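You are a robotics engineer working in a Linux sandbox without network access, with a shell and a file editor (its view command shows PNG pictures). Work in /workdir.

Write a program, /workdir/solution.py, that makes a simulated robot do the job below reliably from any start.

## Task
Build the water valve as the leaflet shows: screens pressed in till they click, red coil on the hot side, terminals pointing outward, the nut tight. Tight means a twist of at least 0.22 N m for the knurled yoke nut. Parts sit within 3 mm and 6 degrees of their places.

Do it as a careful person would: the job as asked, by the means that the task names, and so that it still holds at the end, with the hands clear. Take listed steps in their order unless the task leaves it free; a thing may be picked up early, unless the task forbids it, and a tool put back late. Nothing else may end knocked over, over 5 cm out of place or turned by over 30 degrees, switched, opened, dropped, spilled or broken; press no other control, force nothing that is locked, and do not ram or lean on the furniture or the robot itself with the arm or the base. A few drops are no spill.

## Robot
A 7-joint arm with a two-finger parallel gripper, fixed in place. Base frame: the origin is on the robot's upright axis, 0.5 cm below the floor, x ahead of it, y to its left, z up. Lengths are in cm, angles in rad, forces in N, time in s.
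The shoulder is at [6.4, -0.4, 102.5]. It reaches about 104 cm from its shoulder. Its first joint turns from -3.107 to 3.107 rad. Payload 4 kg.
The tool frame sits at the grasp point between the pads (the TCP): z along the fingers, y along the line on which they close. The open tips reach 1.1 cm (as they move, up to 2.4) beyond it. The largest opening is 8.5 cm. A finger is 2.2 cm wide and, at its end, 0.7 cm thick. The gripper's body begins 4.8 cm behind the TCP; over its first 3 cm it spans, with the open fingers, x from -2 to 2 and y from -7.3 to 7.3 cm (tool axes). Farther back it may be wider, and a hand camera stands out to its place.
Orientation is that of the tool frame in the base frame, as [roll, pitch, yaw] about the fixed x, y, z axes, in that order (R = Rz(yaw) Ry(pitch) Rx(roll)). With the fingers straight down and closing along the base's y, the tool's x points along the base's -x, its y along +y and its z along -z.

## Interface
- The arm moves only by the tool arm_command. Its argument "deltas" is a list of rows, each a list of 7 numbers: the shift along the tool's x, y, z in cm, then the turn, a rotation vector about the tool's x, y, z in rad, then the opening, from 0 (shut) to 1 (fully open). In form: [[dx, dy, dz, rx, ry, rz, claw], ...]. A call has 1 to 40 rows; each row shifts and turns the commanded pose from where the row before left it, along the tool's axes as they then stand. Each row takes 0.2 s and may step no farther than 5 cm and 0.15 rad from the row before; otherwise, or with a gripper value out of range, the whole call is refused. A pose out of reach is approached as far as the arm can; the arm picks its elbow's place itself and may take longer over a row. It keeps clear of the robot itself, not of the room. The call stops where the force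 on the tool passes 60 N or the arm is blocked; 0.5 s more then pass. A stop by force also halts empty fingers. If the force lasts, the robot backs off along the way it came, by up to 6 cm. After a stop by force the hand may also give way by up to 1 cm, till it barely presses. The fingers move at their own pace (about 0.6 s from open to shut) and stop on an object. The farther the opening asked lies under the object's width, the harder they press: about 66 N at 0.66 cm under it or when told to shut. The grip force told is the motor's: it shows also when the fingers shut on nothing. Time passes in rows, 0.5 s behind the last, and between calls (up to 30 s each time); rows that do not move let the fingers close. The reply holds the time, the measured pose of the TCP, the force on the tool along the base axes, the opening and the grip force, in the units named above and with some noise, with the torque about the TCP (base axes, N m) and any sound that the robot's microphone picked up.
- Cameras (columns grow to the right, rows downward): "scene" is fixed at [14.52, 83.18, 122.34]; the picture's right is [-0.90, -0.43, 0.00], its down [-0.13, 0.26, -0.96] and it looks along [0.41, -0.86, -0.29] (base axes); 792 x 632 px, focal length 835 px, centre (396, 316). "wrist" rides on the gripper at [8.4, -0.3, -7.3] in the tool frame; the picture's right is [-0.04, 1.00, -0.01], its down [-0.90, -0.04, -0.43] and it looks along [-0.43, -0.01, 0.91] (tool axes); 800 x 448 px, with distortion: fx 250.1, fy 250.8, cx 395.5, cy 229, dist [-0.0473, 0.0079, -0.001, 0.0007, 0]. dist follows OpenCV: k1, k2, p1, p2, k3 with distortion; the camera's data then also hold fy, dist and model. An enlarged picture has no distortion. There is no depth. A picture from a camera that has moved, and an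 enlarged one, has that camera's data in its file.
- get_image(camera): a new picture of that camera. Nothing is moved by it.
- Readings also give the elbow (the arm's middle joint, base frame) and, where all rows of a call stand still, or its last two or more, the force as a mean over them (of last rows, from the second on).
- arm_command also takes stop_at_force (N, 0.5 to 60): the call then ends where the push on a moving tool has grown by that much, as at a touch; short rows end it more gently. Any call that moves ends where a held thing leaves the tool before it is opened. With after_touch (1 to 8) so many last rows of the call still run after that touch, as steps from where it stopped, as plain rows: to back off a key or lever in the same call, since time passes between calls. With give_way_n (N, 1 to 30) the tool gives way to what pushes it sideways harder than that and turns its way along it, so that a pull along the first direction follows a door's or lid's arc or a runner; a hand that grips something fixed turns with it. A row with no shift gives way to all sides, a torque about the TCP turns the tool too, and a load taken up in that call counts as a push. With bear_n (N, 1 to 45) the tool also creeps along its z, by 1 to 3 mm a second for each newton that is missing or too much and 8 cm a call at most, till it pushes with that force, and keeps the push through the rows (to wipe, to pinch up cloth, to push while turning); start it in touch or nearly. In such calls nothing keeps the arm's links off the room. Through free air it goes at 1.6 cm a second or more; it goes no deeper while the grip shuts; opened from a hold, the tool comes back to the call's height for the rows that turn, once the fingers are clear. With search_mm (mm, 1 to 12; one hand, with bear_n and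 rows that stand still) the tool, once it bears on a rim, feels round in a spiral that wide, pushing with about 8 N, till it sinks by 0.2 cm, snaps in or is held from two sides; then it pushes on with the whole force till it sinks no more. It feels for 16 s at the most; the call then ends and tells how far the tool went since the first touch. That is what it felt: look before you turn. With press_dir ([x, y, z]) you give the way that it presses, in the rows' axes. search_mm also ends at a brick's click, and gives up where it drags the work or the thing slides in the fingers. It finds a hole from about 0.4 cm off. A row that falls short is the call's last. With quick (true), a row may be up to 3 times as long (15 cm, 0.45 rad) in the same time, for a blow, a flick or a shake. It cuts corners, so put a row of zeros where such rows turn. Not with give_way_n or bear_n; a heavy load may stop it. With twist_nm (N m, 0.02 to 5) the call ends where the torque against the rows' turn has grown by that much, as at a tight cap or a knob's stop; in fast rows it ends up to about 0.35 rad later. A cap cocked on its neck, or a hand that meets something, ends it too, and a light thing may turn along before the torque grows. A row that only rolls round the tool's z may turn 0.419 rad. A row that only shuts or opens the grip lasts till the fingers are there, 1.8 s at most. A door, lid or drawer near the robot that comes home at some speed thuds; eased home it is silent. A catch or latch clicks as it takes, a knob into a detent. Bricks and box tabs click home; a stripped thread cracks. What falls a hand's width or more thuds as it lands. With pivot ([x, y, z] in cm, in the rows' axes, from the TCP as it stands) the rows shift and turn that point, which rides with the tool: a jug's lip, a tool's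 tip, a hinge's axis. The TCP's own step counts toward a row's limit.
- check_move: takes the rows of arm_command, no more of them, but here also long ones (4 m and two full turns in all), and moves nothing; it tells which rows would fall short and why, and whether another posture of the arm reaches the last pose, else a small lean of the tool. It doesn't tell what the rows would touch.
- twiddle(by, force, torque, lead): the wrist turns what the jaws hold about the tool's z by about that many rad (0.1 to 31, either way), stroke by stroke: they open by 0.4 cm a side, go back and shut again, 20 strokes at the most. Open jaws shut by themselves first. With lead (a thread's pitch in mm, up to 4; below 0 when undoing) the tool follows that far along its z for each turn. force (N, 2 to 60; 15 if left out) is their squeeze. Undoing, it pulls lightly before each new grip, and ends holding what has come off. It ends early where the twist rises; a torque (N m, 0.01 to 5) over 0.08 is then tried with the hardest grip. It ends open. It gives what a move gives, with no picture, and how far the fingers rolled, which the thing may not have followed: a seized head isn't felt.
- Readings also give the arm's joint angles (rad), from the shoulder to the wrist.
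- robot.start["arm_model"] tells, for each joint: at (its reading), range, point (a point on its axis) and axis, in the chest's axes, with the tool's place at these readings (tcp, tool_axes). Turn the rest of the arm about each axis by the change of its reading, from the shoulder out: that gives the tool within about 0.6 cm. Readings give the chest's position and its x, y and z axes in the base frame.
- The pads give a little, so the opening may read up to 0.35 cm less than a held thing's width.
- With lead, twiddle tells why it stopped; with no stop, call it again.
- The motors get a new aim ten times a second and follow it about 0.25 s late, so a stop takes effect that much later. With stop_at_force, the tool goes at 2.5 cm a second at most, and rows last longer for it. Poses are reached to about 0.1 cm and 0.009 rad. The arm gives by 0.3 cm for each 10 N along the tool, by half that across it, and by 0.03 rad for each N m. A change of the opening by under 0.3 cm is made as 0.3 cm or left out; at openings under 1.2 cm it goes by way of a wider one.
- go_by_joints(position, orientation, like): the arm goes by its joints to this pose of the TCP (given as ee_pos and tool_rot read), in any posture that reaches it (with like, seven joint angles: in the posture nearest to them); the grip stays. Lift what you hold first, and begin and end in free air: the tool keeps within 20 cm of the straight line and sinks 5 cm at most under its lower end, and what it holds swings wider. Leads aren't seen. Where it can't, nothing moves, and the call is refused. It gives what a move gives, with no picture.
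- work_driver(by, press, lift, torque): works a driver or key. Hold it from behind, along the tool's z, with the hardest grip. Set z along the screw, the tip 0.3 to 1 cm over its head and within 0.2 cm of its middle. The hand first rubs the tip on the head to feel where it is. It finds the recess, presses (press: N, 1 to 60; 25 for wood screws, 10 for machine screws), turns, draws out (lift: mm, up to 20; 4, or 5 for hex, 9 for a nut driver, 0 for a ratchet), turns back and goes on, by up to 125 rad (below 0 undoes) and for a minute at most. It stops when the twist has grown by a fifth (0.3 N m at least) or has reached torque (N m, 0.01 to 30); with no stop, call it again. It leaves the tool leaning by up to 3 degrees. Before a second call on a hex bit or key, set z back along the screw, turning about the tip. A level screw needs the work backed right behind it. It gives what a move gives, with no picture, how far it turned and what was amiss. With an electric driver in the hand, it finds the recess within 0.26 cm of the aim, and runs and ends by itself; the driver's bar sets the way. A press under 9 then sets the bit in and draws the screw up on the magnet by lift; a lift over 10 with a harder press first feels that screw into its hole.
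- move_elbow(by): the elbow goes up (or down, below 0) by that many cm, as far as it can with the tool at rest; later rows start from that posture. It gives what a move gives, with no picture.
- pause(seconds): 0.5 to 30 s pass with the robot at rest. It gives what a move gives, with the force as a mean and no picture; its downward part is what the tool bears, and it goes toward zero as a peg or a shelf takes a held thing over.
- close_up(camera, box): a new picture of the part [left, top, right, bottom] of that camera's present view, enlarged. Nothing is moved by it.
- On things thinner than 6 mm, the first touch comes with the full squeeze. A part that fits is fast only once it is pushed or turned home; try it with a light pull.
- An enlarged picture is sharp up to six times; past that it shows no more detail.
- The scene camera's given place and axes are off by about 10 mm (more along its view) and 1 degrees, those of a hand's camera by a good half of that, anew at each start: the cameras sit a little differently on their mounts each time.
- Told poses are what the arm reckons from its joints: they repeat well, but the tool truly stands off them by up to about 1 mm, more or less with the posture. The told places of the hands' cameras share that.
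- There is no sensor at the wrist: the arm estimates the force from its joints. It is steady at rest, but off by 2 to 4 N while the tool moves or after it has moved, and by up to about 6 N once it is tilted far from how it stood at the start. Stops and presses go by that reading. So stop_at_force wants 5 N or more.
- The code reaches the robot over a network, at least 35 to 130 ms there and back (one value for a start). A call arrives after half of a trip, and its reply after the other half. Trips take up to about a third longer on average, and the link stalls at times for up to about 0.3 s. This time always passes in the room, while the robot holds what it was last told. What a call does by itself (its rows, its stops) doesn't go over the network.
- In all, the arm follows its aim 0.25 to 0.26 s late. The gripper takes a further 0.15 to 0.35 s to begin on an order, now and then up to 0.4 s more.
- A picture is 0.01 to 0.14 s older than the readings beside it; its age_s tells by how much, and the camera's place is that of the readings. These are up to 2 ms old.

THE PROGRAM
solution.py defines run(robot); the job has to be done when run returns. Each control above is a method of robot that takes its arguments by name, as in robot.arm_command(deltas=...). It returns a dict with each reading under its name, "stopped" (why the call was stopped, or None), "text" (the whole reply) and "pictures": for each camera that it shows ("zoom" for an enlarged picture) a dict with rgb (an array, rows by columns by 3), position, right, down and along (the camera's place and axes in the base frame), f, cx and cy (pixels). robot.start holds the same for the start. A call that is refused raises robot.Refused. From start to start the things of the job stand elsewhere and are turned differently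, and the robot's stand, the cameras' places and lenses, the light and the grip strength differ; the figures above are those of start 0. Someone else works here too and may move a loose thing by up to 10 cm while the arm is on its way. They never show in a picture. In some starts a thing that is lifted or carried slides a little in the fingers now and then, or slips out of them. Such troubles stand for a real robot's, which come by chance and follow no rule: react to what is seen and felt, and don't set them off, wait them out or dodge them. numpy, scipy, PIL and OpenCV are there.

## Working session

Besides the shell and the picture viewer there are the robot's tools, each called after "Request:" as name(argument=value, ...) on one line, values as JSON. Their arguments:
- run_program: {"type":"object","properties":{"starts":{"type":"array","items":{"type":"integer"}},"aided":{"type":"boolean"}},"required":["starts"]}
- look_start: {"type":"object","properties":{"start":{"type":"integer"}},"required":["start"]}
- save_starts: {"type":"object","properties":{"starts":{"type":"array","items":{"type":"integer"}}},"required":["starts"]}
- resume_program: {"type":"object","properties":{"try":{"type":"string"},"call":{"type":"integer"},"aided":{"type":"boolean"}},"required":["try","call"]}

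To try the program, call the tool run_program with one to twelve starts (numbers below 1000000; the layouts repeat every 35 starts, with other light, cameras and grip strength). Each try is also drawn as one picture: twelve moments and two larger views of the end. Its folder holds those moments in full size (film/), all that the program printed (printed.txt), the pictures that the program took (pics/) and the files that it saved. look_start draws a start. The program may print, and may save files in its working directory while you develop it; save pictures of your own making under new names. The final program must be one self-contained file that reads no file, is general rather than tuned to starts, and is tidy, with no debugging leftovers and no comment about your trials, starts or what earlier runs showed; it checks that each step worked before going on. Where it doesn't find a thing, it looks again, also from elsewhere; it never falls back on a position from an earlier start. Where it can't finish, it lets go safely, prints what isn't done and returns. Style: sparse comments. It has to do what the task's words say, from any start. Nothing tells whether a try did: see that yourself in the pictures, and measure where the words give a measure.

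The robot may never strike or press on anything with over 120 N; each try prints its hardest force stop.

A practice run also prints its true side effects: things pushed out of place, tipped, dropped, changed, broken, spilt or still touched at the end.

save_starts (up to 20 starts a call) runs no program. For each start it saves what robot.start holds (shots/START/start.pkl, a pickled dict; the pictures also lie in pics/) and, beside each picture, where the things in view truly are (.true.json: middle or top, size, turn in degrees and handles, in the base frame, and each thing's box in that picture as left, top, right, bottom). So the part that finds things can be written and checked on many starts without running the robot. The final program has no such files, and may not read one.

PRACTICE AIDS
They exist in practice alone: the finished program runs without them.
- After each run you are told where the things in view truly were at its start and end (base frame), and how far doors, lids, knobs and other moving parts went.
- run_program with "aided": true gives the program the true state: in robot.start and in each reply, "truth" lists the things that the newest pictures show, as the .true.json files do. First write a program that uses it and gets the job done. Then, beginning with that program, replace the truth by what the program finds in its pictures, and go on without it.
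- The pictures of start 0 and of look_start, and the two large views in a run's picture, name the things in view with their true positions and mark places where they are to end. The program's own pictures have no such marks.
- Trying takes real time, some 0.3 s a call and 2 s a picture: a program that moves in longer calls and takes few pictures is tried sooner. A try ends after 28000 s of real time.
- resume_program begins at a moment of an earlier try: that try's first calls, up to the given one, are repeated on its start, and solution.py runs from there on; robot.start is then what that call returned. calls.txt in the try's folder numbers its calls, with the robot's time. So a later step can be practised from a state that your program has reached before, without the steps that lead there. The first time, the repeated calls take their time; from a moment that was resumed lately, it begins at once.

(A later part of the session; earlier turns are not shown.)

Request:
resume_program(try="runs/019_start1058", call=173, aided=true)

```text
start 1058: the program crashed; ended at 286 s after 0 calls; force stops 0; side effects: none; picture: runs/020_start1058/film.png
truly, at the start (base frame, cm): diaphragm middle [46.2, 39.1, 74.6], turned 97.0 degrees; plunger middle [64.5, 21.6, 75.6], turned 108.0 degrees; plunger guide middle [43.1, 10.1, 76.5], turned -167.0 degrees; red coil middle [54.3, -4.6, 75.5], turned -178.0 degrees; diaphragm middle [92.1, 18.3, 74.6], turned -91.0 degrees; plunger middle [68.0, 18.5, 75.6], turned -65.0 degrees; plunger guide middle [52.3, 25.3, 76.5], turned 10.0 degrees; blue coil middle [56.9, 22.7, 75.1], turned 149.0 degrees; coil yoke middle [58.9, -29.7, 74.4], turned -75.0 degrees; inlet screen middle [46.7, -0.5, 74.8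], turned 56.0 degrees; inlet screen middle [57.1, 16.5, 74.8], turned 57.0 degrees; knurled yoke nut middle [51.8, -13.7, 75.0], turned 179.0 degrees; plunger rack middle [66.3, 20.0, 74.5], turned -41.0 degrees
truly, at the end (base frame, cm): diaphragm middle [46.2, 39.1, 74.6], turned 97.0 degrees; plunger middle [64.5, 21.6, 75.6], turned 108.0 degrees; plunger guide middle [43.1, 10.1, 76.5], turned -167.0 degrees; red coil middle [54.3, -4.6, 75.5], turned -178.0 degrees; diaphragm middle [99.2, 12.2, 74.9], turned 135.0 degrees; plunger middle [68.0, 18.5, 75.6], turned -65.0 degrees; plunger guide middle [52.3, 25.3, 76.5], turned 10.0 degrees; blue coil middle [56.9, 22.7, 75.1], turned 149.0 degrees; coil yoke middle [58.9, -29.7, 74.4], turned -75.0 degrees; inlet screen middle [59.3, 1.0, 79.1], turned 85.0 degrees; inlet screen middle [58.8, -5.3, 79.1], turned -94.0 degrees; knurled yoke nut middle [51.8, -13.7, 75.0], turned 179.0 degrees; insulating tape middle [98.8, 35.8, 74.8], turned -144.0 degrees; plunger rack middle [66.3, 20.0, 74.5], turned -41.0 degrees; penetrating oil can middle [101.5, 46.3, 82.4], turned -139.0 degrees; valve leaflet middle [81.8, -10.3, 88.0], turned -94.0 degrees
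Traceback (most recent call last):
  File "solution.py", line 1881, in run
    try: _run(r)
         ~~~~^^^
  File "solution.py", line 1837, in run
    builder = Builder(robot)
  File "solution.py", line 1595, in __init__
    super().__init__(robot)
    ~~~~~~~~~~~~~~~~^^^^^^^
  File "solution.py", line 1333, in __init__
    super().__init__(robot)
    ~~~~~~~~~~~~~~~~^^^^^^^
  File "solution.py", line 1167, in __init__
    super().__init__(robot)
    ~~~~~~~~~~~~~~~~^^^^^^^
  File "solution.py", line 941, in __init__
    self.lens = View(robot.start['pictures']['wrist'])
                     ~~~~~~~~~~~~~~~~~~~~~~~^^^^^^^^^
KeyError: 'wrist'
```

Request:
resume_program(try="runs/019_start1062", call=229, aided=true)

```text
start 1062: the program crashed; ended at 379 s after 0 calls; force stops 0; side effects: none; picture: runs/021_start1062/film.png
truly, at the start (base frame, cm): diaphragm middle [55.1, 34.9, 68.2], turned 37.0 degrees; plunger middle [68.6, 34.2, 69.1], turned 138.0 degrees; plunger guide middle [72.9, 1.8, 69.9], turned 30.0 degrees; red coil middle [60.1, 0.5, 68.6], turned 71.0 degrees; diaphragm middle [51.3, 17.1, 68.2], turned 159.0 degrees; plunger middle [69.6, 30.0, 69.1], turned -176.0 degrees; plunger guide middle [51.9, 12.3, 69.9], turned 34.0 degrees; blue coil middle [54.2, 25.1, 68.6], turned -43.0 degrees; coil yoke middle [48.0, 8.0, 68.0], turned 4.0 degrees; inlet screen middle [46.4, 16.5, 68.4], turned 17.0 degrees; inlet screen middle [52.9, 1.4, 68.4], turned 171.0 degrees; knurled yoke nut middle [49.3, 28.1, 68.6], turned 127.0 degrees
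truly, at the end (base frame, cm): diaphragm middle [67.1, 11.6, 70.9], turned -82.0 degrees; plunger middle [68.8, 19.9, 68.2], turned -176.0 degrees; plunger guide middle [72.9, 1.8, 69.9], turned 30.0 degrees; red coil middle [60.1, 0.5, 68.6], turned 71.0 degrees; diaphragm middle [66.8, 17.5, 70.9], turned 180.0 degrees; plunger middle [66.7, 17.5, 72.1], turned -112.0 degrees; plunger guide middle [51.9, 12.3, 69.9], turned 34.0 degrees; blue coil middle [54.2, 25.1, 68.6], turned -43.0 degrees; coil yoke middle [48.0, 8.0, 68.0], turned 4.0 degrees; inlet screen middle [61.7, 17.2, 72.3], turned 93.0 degrees; inlet screen middle [62.0, 11.3, 72.3], turned 93.0 degrees; knurled yoke nut middle [49.3, 28.1, 68.6], turned 127.0 degrees
Traceback (most recent call last):
  File "solution.py", line 1881, in run
    try: _run(r)
         ~~~~^^^
  File "solution.py", line 1837, in run
    builder = Builder(robot)
  File "solution.py", line 1595, in __init__
    super().__init__(robot)
    ~~~~~~~~~~~~~~~~^^^^^^^
  File "solution.py", line 1333, in __init__
    super().__init__(robot)
    ~~~~~~~~~~~~~~~~^^^^^^^
  File "solution.py", line 1167, in __init__
    super().__init__(robot)
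    ~~~~~~~~~~~~~~~~^^^^^^^
  File "solution.py", line 941, in __init__
    self.lens = View(robot.start['pictures']['wrist'])
                     ~~~~~~~~~~~~~~~~~~~~~~~^^^^^^^^^
KeyError: 'wrist'
```

```bash
cd /workdir && ls dev src && cat dev/build.sh dev/drv_pre.py dev/drv_log.py dev/drv_main.py && wc -l src/*
```

```text
dev:
base0.py
build.sh
drv_collect.py
drv_fault.py
drv_log.py
drv_main.py
drv_nut.py
drv_phys.py
drv_pre.py
drv_survey.py
ed.py
lib.py
sum.sh

src:
10_geom.py
20_shape.py
30_parts.py
40_view.py
45_thing.py
50_arm.py
60_room.py
70_cell.py
80_find.py
90_build.py
#!/bin/sh
cd /workdir
if [ -n "$1" ]; then cat src/*.py > solution.py; echo "import pickle" >> solution.py; for f in "$@"; do cat dev/drv_$f.py >> solution.py; done
else cat src/*.py | grep -v '#D$' > solution.py; fi
python3 -m py_compile solution.py
_stock = Builder.get_bearings
def _pre(self, attempt):
    wide = _stock(self, attempt)
    for step in self.to_do():
        part = self.seen_seated(step, self.seat_views(step))
        if not part and step[0] == 'diaphragm': part = self.seen_seated(('plunger', step[1]), self.seat_views(step)) and self.seat(*step)
        if not part: break
        self.fitted[step] = part
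        if step[0] == 'screen': self.arm.sounds += ' snap'
    return wide
Builder.get_bearings = _pre
import time as _t
np.set_printoptions(suppress=True, linewidth=220, precision=3)
_log = open('log.txt', 'w')
def log(*a): print(*a, file=_log, flush=True)
class Spy:
    def __init__(s, r): s.r = r; s.start = r.start; s.n = 0; s.tag = ''; s.truth = r.start.get('truth'); s.last = r.start; pickle.dump({k: v for k, v in r.start.items() if k != 'pictures'}, open('start.pkl', 'wb')); s.pics = []
    def __getattr__(s, name):
        def call(**kw):
            s.n += 1
            try: o = getattr(s.r, name)(**kw)
            except s.r.Refused as e:
                log('#', s.n, name, 'REFUSED', e); raise
            if o.get('pictures'):
                s.truth = o.get('truth'); s.pics.append(dict(n=s.n, tag=s.tag, truth=s.truth, width=s.last['grip_width'], pos=s.last['ee_pos'])); pickle.dump(s.pics, open('pics.pkl', 'wb'))
                log('#', s.n, 'PIC', len(s.pics) - 1, name, s.tag)
            elif 'ee_pos' in o:
                s.last = o
                known = ('time', 'ee_pos', 'tool_rot', 'force', 'torque', 'grip_', 'joint', 'elbow', 'chest', 'mean')
                extra = [l for l in o['text'].split('\n') if not l.startswith(known)]
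                log('#', s.n, name[:7], len(kw.get('deltas', ())), {k: v for k, v in kw.items() if k != 'deltas'} or '', o['time'], o['ee_pos'], 'F', o['force'], 'Tz', o['torque'][2], 'w', o['grip_width'], o['grip_force'], 'q7', o['joint angles'][6], 'el', round(o['elbow'][2]), *extra)
            return o
        return s.r.Refused if name == 'Refused' else call
_run = run
def run(robot):
    r = Spy(robot); t0 = _t.time()
    try: _run(r)
    finally: pickle.dump(r.pics, open('pics.pkl', 'wb')); log('END real', round(_t.time() - t0), 'cpu', round(_t.process_time()), 'pics', len(r.pics), 'MB', __import__('resource').getrusage(0).ru_maxrss // 1024)
   73 src/10_geom.py
   97 src/20_shape.py
  107 src/30_parts.py
  242 src/40_view.py
   94 src/45_thing.py
  162 src/50_arm.py
  157 src/60_room.py
  226 src/70_cell.py
  167 src/80_find.py
  518 src/90_build.py
 1843 total
```

```bash
cd /workdir && cat src/90_build.py
```

```text
# ---------------------------------------------------------------- handling the parts

class Handler(Finder):
    """Picks parts up, stands them upright and lowers them into their seats."""

    def __init__(self, robot):
        super().__init__(robot)
        self.pinch, self.held_width = None, 0.
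        self.blocked = []

    def choose_grip(self, part):
        """The best pose, opening and grip for taking a part as it lies."""
        poses, costs, choices, up = [], [], [], part.pose[:3, 2]
        for rank, grip in enumerate(part.grips):
            axis, width, point, bite = grip
            if axis is not None:
                yaws = bearing(part.pose[:, axis]) + np.array([PI / 2, -PI / 2]) if abs(part.pose[2, axis]) < .6 else ()
            elif abs(up[2]) < .96:
                yaws = bearing(up) + np.array([0, PI])
            else:
                yaws = self.arm.azimuth(part.middle) + np.arange(16) * PI / 8
            for yaw, lean, cant in itertools.product(yaws, LEANS, (0, .12, -.12, .25, -.25)):
                T = tool_pose(apply(part.pose, point), yaw, lean) @ frame(turn=(cant, 0, 0))
                x, y, z = up @ T[:3, :3]
                askew = abs(y) if axis is None else norm(np.cross(part.pose[:3, axis], T[:3, 1]))
                lean_when_upright = np.arctan2(x, -z)
                beyond = max(lean_when_upright - max(LEANS), min(LEANS) - lean_when_upright, 0) + 2.5 * max(abs(y) - .6, 0)
                cost = 1.2 * rank + 2 * abs(lean_when_upright) * np.hypot(x, z) + 6 * beyond + 6 * askew + 1.5 * abs(lean)
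                for aside, back in itertools.product((0, .4, -.4, .75, -.75), (0, .2)):
                    poses.append(T @ frame((aside, 0, bite - back - tip_reach(width))))
                    costs.append(cost + abs(aside) + 4 * back)
                    choices.append(grip)
        poses = np.array(poses)
        ways = np.stack([poses, poses @ frame((0, 0, -2)), poses @ frame((0, 0, -4))], 1)
        costs += self.arm.strain(ways).max(1) + .05 * np.abs(self.arm.wind(poses))
        costs += sum(4 * (norm((poses - T) * (1, 1, 1, .2), axis=(1, 2)) < .5) for T in self.blocked)
        best = (np.inf,)
        for i in np.argsort(costs)[:1500]:
            if costs[i] > best[0]:
                break
            for spare, extra in ((1.6, 0), (.8, .3)):
                opening = choices[i][1] + spare
                balls = hand_balls(choices[i][1] + .5)
                rubs = max((balls[:, 3] - part.distance(apply(poses[i], balls[:, :3]))).max(), 0)
                hits, nears = (self.risk(ways[i], opening, margin, skip=[part]).max() for margin in (.12, .8))
                best = min(best, (costs[i] + extra + 20 * (rubs + hits) + nears, i, opening))
        log('grip', part, 'cost', round(best[0], 2), round(costs[best[1]], 2), 'w', choices[best[1]][1], 'z', poses[best[1]][:3, 2], 'x', poses[best[1]][:3, 0])  #D
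        return poses[best[1]], best[2], choices[best[1]]

    def settle(self, goal):
        """Nudges the tool till its readings agree with the goal."""
        arm = self.arm
        for _ in range(4):
            miss = goal[:3, 3] - arm.pose[:3, 3]
            if not .05 < norm(miss * (1, 1, .6)) < .5:
                break
            arm.send([frame(.8 * miss) @ arm.aim] * 2)

    def check_held(self):
        if self.arm.width < self.held_width - .14 or self.arm.reply['grip_force'] < 3:
            self.last_seen = apply(self.arm.pose, self.held.middle)
            kind, self.held = self.held.kind, None
            raise Failed(f'the {kind} slipped out of the fingers')

    def reach_for(self, part, T, width):
        """Brings the open fingers round a part; at a low one they feel for the floor."""
        arm = self.arm
        self.travel(T @ frame((0, 0, -4)))
        for _ in range(2):
            if norm(arm.pose[:3, 3] - T[:3, 3]) > .25:
                touched = arm.go(T, step=.3, stop_at_force=8)
        if norm(arm.pose[:3, 3] - T[:3, 3]) > .3:
            self.blocked.append(T)
            self.mistaken += [part] * int(part.score < self.FAIR)
            raise Failed(f'the fingers met something beside the {part.kind}')
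        if not touched:
            self.settle(T)
        if apply(T, (0, 0, tip_reach(width)))[2] < part.bottom + .75 and part.tilt > 1:
            arm.go(raised(arm.aim, -.4), step=.08, stop_at_force=6)
            arm.go(raised(arm.aim, .04))
        self.loose.remove(part)

    def lift(self, held):
        arm = self.arm
        self.held, self.held_width = held, arm.width
        if not arm.go(self.within_reach(raised(arm.aim, 1.6)), step=.4):
            arm.go(self.within_reach(raised(arm.aim, 4)), step=1.5)
        self.check_held()

    def bring_near(self, part):
        """Takes a part that lies too far out for a proper grip any old how, and puts it on a free place."""
        arm = self.arm
        yaw = arm.azimuth(part.middle) - PI
        width = 2 * np.abs((part.corners - part.middle) @ spin(yaw)[:3, 1]).max()
        options = list(itertools.product(np.arange(0, 1.1, .05), (0, .4, .75), (0, .2, .4, .6)))
        poses = np.array([tool_pose(part.middle, yaw, lean) @ frame((aside, 0, .8 - back - tip_reach(0)))
                          for lean, aside, back in options])
        costs = np.sum(options, 1) + arm.strain(poses) + 20 * self.risk(poses, width, .12, skip=[part])
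        arm.opening = min(width + 1.5, WIDEST)
        log('BRING NEAR', part, options[costs.argmin()], costs.min())  #D
        self.reach_for(part, poses[costs.argmin()], arm.opening)
        arm.grip(0)
        if arm.width < .12:
            raise Failed(f'the {part.kind} is out of reach')
        self.lift(part.at(inv(arm.pose) @ part.pose))
        self.set_down()

    def pick(self, guess):
        arm = self.arm
        part, _ = self.look_closely(guess, yaw_and_swing(self.choose_grip(guess)[0])[0])
        if not part:
            raise Failed(f'the {guess.kind} is not where it was')
        T, arm.opening, (axis, width, point, _) = self.choose_grip(part)
        if self.radius(part.middle) > 70 and (arm.slack(T) < -1 or self.risk([T], arm.opening, 0, skip=[part])[0] > .2):
            self.bring_near(part)
            return self.pick(self.loose[-1])
        self.reach_for(part, T, width)
        arm.grip(width - (.6 if part.kind == 'diaphragm' else 1.1))
        log('grasp', part.kind, arm.width, round(width, 2), arm.reply['grip_force'])  #D
        widest = max(grip[1] for grip in part.grips) if part.tilt > 1 and axis is None else width
        if arm.reply['grip_force'] < 4 or not max(width - .55, .12) < arm.width < widest + .3:
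            raise Failed(f'the fingers did not close on the {part.kind}')
        part = part.at(inv(arm.pose) @ part.pose)
        axes, point = part.pose[:3, :3].T, apply(part.pose, point)
        across = unit(np.cross(axes[2], np.cross((0, 1, 0), axes[2]))) if axis is None else axes[axis]
        self.pinch = point * (1, 0, 1)
        self.lift(part.moved((0, -point[1], 0), np.cross(across, (0, np.sign(across[1]), 0)), point))

    def look_in_hand(self):
        """Measures how the part sits between the fingers now. Squeezed rubber matches its shape only poorly."""
        view, held = self.close_view(apply(self.arm.pose, self.held.middle), self.held.radius + .5), self.held
        view.pose = self.mount
        best = refine(held, [view], (.1, .05, .1, .01, .02, 0), FINE[1:])
        log('in hand', round(best.score, 2), best.middle - held.middle, rotvec(best.pose @ inv(held.pose)))  #D
        self.robot.pics[-1]['held'] = (held.kind, held.pose, self.pinch, self.held_width)  #D
        if best.score < .72 or norm(best.middle - held.middle) > .15:
            best.score = max(best.score + .04, .8 if held.kind == 'diaphragm' else .68)
            for x, z, turn in itertools.product((0, .35, -.35), (0, .3, .6, -.3), (0, .15, -.15, .35, -.35)):
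                slid = refine(held.moved((x, 0, z), (0, turn, 0), self.pinch), [view], (.25, .05, .25, .01, .1, 0))
                shift, swing = slid.middle - held.middle, rotvec(slid.pose @ inv(held.pose))
                slid.score -= .03 * norm(shift) + .2 * norm(np.cross(shift, self.arm.pose[2, :3])) + .1 * norm(swing)
                best = max(best, slid, key=lambda one: one.score)
            log('SLID?', round(best.score, 2), best.middle - held.middle, rotvec(best.pose @ inv(held.pose)))  #D
        self.held = best

    def let_go(self):
        arm = self.arm
        part = self.held.at(arm.pose @ self.held.pose)
        self.held, self.last_seen = None, part.middle
        arm.grip(arm.opening + 1.5)
        self.back_off()
        return part

    def back_off(self):
        self.arm.go(self.within_reach(self.arm.aim @ frame((0, 0, -4.5))), step=1.)

    def free_places(self):
        """A few places on the bare table, well within reach, with much room and not far from the hand."""
        places, room = self.table.level(self.table.z, 5).reshape(-1, 3), self.table.bare[::5, ::5].ravel()
        room = np.min([room + 1, self.table.distance(places + 8 * UP) - 6] + [t.distance(places) for t in self.things()], 0)
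        merit = np.minimum(room, 9) - .04 * norm(places - self.arm.pose[:3, 3], axis=1)
        merit -= .6 * np.maximum(np.abs(self.radius(places) - 52) - 8, 0)
        for _ in range(5):
            place = places[merit.argmax()]
            yield place, merit.max()
            merit[norm(places - place, axis=1) < 7] = -np.inf

    def set_down(self):
        """Puts the held part on a free place, as nearly upright as the hand can turn it."""
        arm, part, poses, costs = self.arm, self.held, [], []
        axis, places = part.pose[:3, 2], list(self.free_places())
        steady = TOPPLES_AT.get(part.kind, .8)
        hinges = [unit(np.cross(axis, -UP))] if norm(axis[:2]) > .02 else [np.array([0, 1., 0])]
        for hinge, tilt in itertools.product(hinges, (0, .1, .2, .3, .45, .6, .9, 1.2, 1.4, 1.57, 1.8, 2.1)):
            up = frame(turn=tilt * hinge)[:3, :3] @ axis
            level = DOWN @ frame(turn=unit(np.cross(up, -UP)) * np.arccos(np.clip(-up[2], -1, 1)))
            balls, corners = hand_balls(arm.width)[:8], apply(level, part.corners)
            drop = max(corners[:, 2].min() + .08 - (apply(level, balls[:, :3])[:, 2] - balls[:, 3]).min(), 0)
            level = frame((*-apply(level, part.middle)[:2], drop - corners[:, 2].min())) @ level
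            for (place, merit), yaw in itertools.product(places, np.arange(16) * PI / 8):
                poses.append(frame(place) @ spin(yaw) @ level)
                costs.append(3 * drop + (5 * (tilt / steady) ** 2 if tilt < steady else 12 + abs(tilt - PI / 2)) - .5 * merit)
        poses = np.array(poses)
        costs += arm.strain(poses) + arm.strain(raised(poses, 4)) + .1 * np.abs(arm.wind(poses) - arm.wind(arm.aim))
        costs += 20 * self.risk(poses, arm.width + 1, .3) + self.risk(poses, arm.width + 1, 1.5)
        T = poses[costs.argmin()]
        log('SET DOWN', part.at(T @ part.pose), round(costs.min(), 2), T[:3, 2], T[:3, 0])  #D
        self.travel(raised(T, 3))
        arm.go(raised(T, .5), step=.6, stop_at_force=8)
        arm.go(raised(T, -.08), step=.1, stop_at_force=5)
        self.check_held()
        self.loose.append(self.let_go())

    def make_room(self, part):
        """If the fingers could not get at a part, puts the part that crowds it aside."""
        crowd = [thing for thing in self.loose if thing is not part and thing.kind not in ('rack', 'plunger')
                 and thing.distance(part.corners).min() < 2]
        if crowd and self.blocked and norm(self.blocked[-1][:3, 3] - part.middle) < part.radius + 2.5:
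            self.blocked.pop()
            self.pick(crowd[0])
            self.set_down()

    def way_in(self, seat, part):
        """The best turn of a held part about its seat's axis, and what speaks against it."""
        turns = np.arange(24) * PI / 12 if part.kind in ROUND else [0] if 'coil' in part.kind else [0, PI]
        poses = np.array([seat.pose @ spin(turn) @ inv(part.pose) for turn in turns])
        opening, lean = self.held_width + 1, PI - part.tilt
        costs = self.arm.strain(poses) + self.arm.strain(raised(poses, 5)) - .15 * poses[:, :3, 0] @ seat.pose[:3, 0]
        costs += 20 * self.risk(poses, opening, .05) + self.risk(raised(poses, .8), opening, 1.)
        if part.kind == 'nut':
            costs += 25 * lean + 10 * norm(part.middle[:2]) - self.arm.wind(poses)
        return turns[costs.argmin()], costs.min() + lean * (1 if part.kind == 'plunger' else 5)

    def well_held(self, seat):
        """Whether the part can go in about as well as with a fresh grip from straight above."""
        _, width, point, bite = seat.grips[0]
        fresh = seat.at(inv(tool_pose(point, 0) @ frame((0, 0, bite - tip_reach(width)))))
        log('well held?', round(self.way_in(seat, self.held)[1], 2), round(self.way_in(seat, fresh)[1], 2))  #D
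        return self.way_in(seat, self.held)[1] < self.way_in(seat, fresh)[1] + 2

    def lower(self, home):
        """Lowers the part by touch, feeling for the opening if it lands on a rim; tells whether it got home."""
        arm = self.arm
        for attempt in range(4):
            if attempt > 1:
                arm.send([arm.aim] * 3, bear_n=9, search_mm=3, press_dir=(-arm.aim[2, :3]).tolist())
                arm.aim = arm.pose.copy()
                home = frame((arm.pose[:3, 3] - home[:3, 3]) * (1, 1, 0)) @ home
            arm.go(raised(home, -.25), step=.12, stop_at_force=7)
            self.check_held()
            log('lowered', attempt, arm.pose[:3, 3] - home[:3, 3], arm.force)  #D
            if arm.pose[2, 3] - home[2, 3] < .3:
                return True
        return False

    def insert(self, seat, depth):
        """Brings the held part into a seat that begins this far above its end; False if it needs a new grip."""
        arm = self.arm
        if not self.well_held(seat):
            return False
        goal = seat.pose @ spin(self.way_in(seat, self.held)[0])
        self.travel(raised(goal @ inv(self.held.pose), depth + 2))
        for _ in range(2):
            self.look_in_hand()
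            if not self.well_held(seat):
                return False
            home = goal @ inv(self.held.pose)
            if not arm.go(raised(home, depth + 1.5), raised(home, depth + .35), step=.5, stop_at_force=8):
                self.settle(raised(home, depth + .35))
            self.check_held()
            if self.lower(home):
                return True
            arm.go(raised(arm.aim, home[2, 3] + depth + 2 - arm.aim[2, 3]), step=.4)
            self.check_held()
        self.last_seen = seat.middle
        raise Failed(f'the {seat.kind} does not go in')


# ---------------------------------------------------------------- the job

TIGHT = .22
ATTEMPTS = 14


class Builder(Handler):
    """Fits the parts in the leaflet's order. A step is a kind of part and a side of the valve."""

    def __init__(self, robot):
        super().__init__(robot)
        self.mislaid = self.disturbed = False

    def to_do(self):
        hot = self.hot or 1
        steps = [(kind, side) for kind in ('screen', 'diaphragm', 'plunger', 'guide') for side in (hot, -hot)]
        steps += [('red coil', hot), ('blue coil', -hot), ('yoke', 0), ('nut', 0)]
        return [step for step in steps if step not in self.fitted]

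    def screens(self):
        return [part for part in self.fitted.values() if part.kind == 'screen']

    def clicked(self, new=1):
        """Whether the fitted screens and this many new ones have clicked, with none popping out since."""
        heard = self.arm.sounds.count
        return heard('snap') + heard('click') - heard('pop') >= len(self.screens()) + new

    def press(self, new=1):
        """Presses ever harder till the screen clicks, and eases off; tells whether it clicked."""
        arm = self.arm
        start = arm.pose.copy()
        for force in (15, 25, 35, 45):
            if not self.clicked(new):
                arm.send([arm.aim] * 6, bear_n=force, press_dir=(-arm.aim[2, :3]).tolist())
                arm.aim = raised(arm.pose, -.03 * force)
        if not self.clicked(new):
            arm.send([raised(arm.aim, -.1 * i) for i in (1, 2, 3, 3)])
        arm.go(start, step=.4)
        return self.clicked(new)

    def press_with_fingertip(self, screen, new=1):
        arm = self.arm
        top = apply(screen.frame, (0, 0, 2))
        poses = np.array([tool_pose(top, bearing(screen.pose[:, 0]) + turn) @ frame((0, .33, -tip_reach(0))) for turn in (0, PI)])
        T = poses[(arm.strain(poses) + self.risk(poses, 0, 1.)).argmin()]
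        arm.opening = 0.
        self.travel(raised(T, 4))
        self.settle(raised(T, 4))
        arm.go(raised(T, -.2), step=.2, stop_at_force=7)
        clicked = self.press(new)
        self.back_off()
        return clicked

    def nut_height(self, views):
        """How far the nut on the stud stands above its seat; None if it is not on the stud."""
        step = ('nut', 0)
        found = [self.seen_seated(step, views, lift) for lift in (0, .25, .5, .75, 1.)]
        nut = max(filter(None, found), key=lambda one: one.score, default=None)
        return nut and nut.middle[2] - self.seat(*step).middle[2]

    def round_nut(self, height, wind):
        """The pose with the open fingers on both sides of the nut."""
        nut = self.seat('nut', 0)
        _, width, point, bite = nut.grips[0]
        place = apply(nut.pose, point) + (height + tip_reach(width) - bite + .05) * UP
        return tool_pose(place, self.arm.azimuth(place) + wind - PI)

    def twist_after(self, turn):
        """Turns the tool on by a little and reads the torque against that."""
        self.arm.send([self.arm.aim @ spin(turn)] * 2)
        return self.arm.reply['torque'][2]

    def tighten(self):
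        """Turns in short strokes till their mean torque is clearly enough; single readings are too rough to go by."""
        arm, twists = self.arm, []
        start, opening = arm.aim, arm.opening
        for _ in range(12):
            idle = [self.twist_after(.02) for _ in range(5)]
            arm.grip(0)
            loaded = [self.twist_after(.02) for _ in range(14)]
            arm.grip(opening)
            idle += [self.twist_after(.02) for _ in range(5)]
            twists.append(np.mean(loaded[3:]) - np.mean(idle))
            log('TWIST', np.round(twists, 2), np.round(idle, 2).tolist(), np.round(loaded, 2).tolist())  #D
            if any(np.mean(twists[-n:]) > TIGHT + .28 / np.sqrt(n) for n in range(2, len(twists) + 1)):
                return True
            arm.go(start)
        return False

    def start_thread(self):
        """Gives the nut most of a turn on the stud before the fingers first let go of it."""
        arm = self.arm
        stud = frame(apply(arm.aim, self.held.middle))
        turns = np.arange(0, min(arm.reply['joint angles'][6] + 2.7, 5.5), .14)
        arm.send([stud @ spin(-turn) @ inv(stud) @ arm.aim for turn in turns], bear_n=6)

    def screw_down(self):
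        """Runs the nut down the stud and tightens it."""
        arm, width = self.arm, self.seat('nut', 0).grips[0][1]
        self.held, self.last_seen, height = None, self.valve.middle, np.inf
        for _ in range(10):
            stiff = arm.twiddle(by=25, force=20, torque=.5, lead=1.25)
            before, height = height, self.nut_height([self.close_view(apply(arm.pose, (0, 0, 2)), 2.5)])
            if height is None:
                self.back_off()
                height = self.nut_height(self.seat_views(('nut', 0)))
                if height is None:
                    raise Failed('the nut came off the stud')
                arm.opening = width + 1.2
                self.travel(self.round_nut(height + 4, 1.2))
            log('NUT', height, stiff)  #D
            arm.go(self.round_nut(height, 1.2), step=.5)
            if stiff and height < .15:
                break
            if stiff and height > before - .05:
                arm.twiddle(by=-3, force=40, lead=-1.25)
        else:
            raise Failed('the nut does not run down the stud')
        tight = self.tighten()
        self.back_off()
        if not tight:
            raise Failed('the nut does not get tight')

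    def fetch(self, seat):
        kind = seat.kind
        self.survey([kind for kind, _ in self.to_do()] if self.mislaid else [kind])
        self.mislaid = False
        parts = [thing for thing in self.loose if thing.kind == kind]
        if not parts:
            self.mistaken += [thing for thing in self.loose if thing.score < .8]
            self.loose, self.last_seen = [], self.valve.middle
            raise Failed(f'the {kind} was not found')
        part = min(parts, key=lambda part: norm(part.middle - seat.middle))
        self.make_room(part)
        self.pick(part)

    def fit_part(self, step):
        kind, seat = step[0], self.seat(*step)
        _, foot, mouth = np.multiply(SEATS[kind], seat.scale[1])
        if kind == 'nut':
            seat.pose, foot = raised(seat.pose, mouth - foot - .25), mouth - .25
        if not self.clicked(0) and not any(self.press_with_fingertip(screen, 0) for screen in self.screens()):
            raise Failed('a screen has come loose')
        self.fetch(seat)
        if not self.insert(seat, mouth - foot):
            self.set_down()
            return
        fast = kind != 'screen' or self.press()
        if kind == 'nut':
            self.start_thread()
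            self.screw_down()
        else:
            self.let_go()
        part = self.seen_seated(step, [self.close_view(seat.middle, seat.radius + 1)])
        if not part or not fast:
            raise Failed(f'the {kind} does not seem to sit right')
        self.fitted[step] = part

    def inspect(self, step):
        """Finishes the step if its part is in the seat after all; tells whether the part is there, even askew."""
        views = self.seat_views(step)
        if step[0] == 'nut':
            height = self.nut_height(views)
            if height is not None:
                self.arm.opening = self.seat(*step).grips[0][1] + 1.2
                self.travel(self.round_nut(height + 4, 1.2))
                self.arm.go(self.round_nut(height, 1.2), step=.4, stop_at_force=8)
                self.screw_down()
                views = self.seat_views(step)
        part = self.seen_seated(step, views)
        if part and (step[0] != 'screen' or self.clicked() or self.press_with_fingertip(part)):
            self.fitted[step] = part
        elif not part:
            part = self.seen_askew(step, views)
            if part:
                self.loose = [thing for thing in self.loose if norm(thing.middle - part.middle) > 1.5] + [part]
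        return bool(part)

    def review(self):
        """After a mishap near the valve: sees how far each of its two stacks is built."""
        current = self.to_do()[0]
        covered = self.inspect(current)
        for side in (1, -1):
            if not covered or current[1] == -side:
                stack = [step for step in self.fitted if step[0] != 'screen' and step[1] != -side][::-1]
                gone = list(itertools.takewhile(lambda step: not self.seen_seated(step, self.seat_views(step)), stack))
                for step in gone if len(gone) < 3 else ():
                    del self.fitted[step]
        if self.to_do() and self.to_do()[0] != current and current not in self.fitted:
            self.inspect(self.to_do()[0])

    def free_hand(self):
        """Gets the hand empty and up into free air."""
        arm = self.arm
        arm.send([arm.aim] * 3)
        if self.held:
            with suppress(Failed):
                self.check_held()
        if self.held:
            arm.go(self.within_reach(raised(arm.aim, 5)), step=1.)
            self.set_down()
        else:
            arm.grip(arm.width + 1)
            self.back_off()

    def recover(self):
        self.disturbed |= self.last_seen is not None and norm((self.last_seen - self.valve.middle)[:2]) < 11
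        self.free_hand()
        self.mislaid = True
        if self.to_do()[0][0] == 'plunger':
            self.loose = [thing for thing in self.loose if thing.kind not in ('plunger', 'rack')]
        if self.disturbed:
            self.review()
            self.disturbed = False

    def take_stock(self):
        for attempt in range(5):
            try:
                wide = self.get_bearings(attempt)
                break
            except Failed:
                if attempt == 4:
                    raise
        with suppress(Failed):
            self.survey([kind for kind, _ in self.to_do()], wide)

    def build(self):
        self.take_stock()
        mishap, trouble, attempts = None, {}, Counter()
        while self.to_do():
            step = self.to_do()[0]
            attempts[step] += 1.5 if mishap and 'not found' in mishap else .5 if mishap else 1
            if attempts[step] > ATTEMPTS:
                raise Failed(trouble.get(step, f'no good grip on the {step[0]}'))
            log('=====', step, mishap); self.robot.tag = step[0]  #D
            try:
                if mishap:
                    self.recover()
                else:
                    self.fit_part(step)
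                mishap = None
            except Failed as failure:
                mishap = trouble[step] = str(failure)
                log('MISHAP', mishap)  #D

    def withdraw(self):
        if self.to_do() and self.table.bare is not None:
            self.free_hand()
        self.travel(self.overhead(50, self.arm.azimuth(self.arm.pose[:3, 3])))


def run(robot):
    builder = Builder(robot)
    try:
        builder.build()
    except Exception as failure:
        print(f'Stopped: {failure}. Not done: ' + ', '.join(kind for kind, _ in builder.to_do()))
    with suppress(Failed, robot.Refused):
        builder.withdraw()
```

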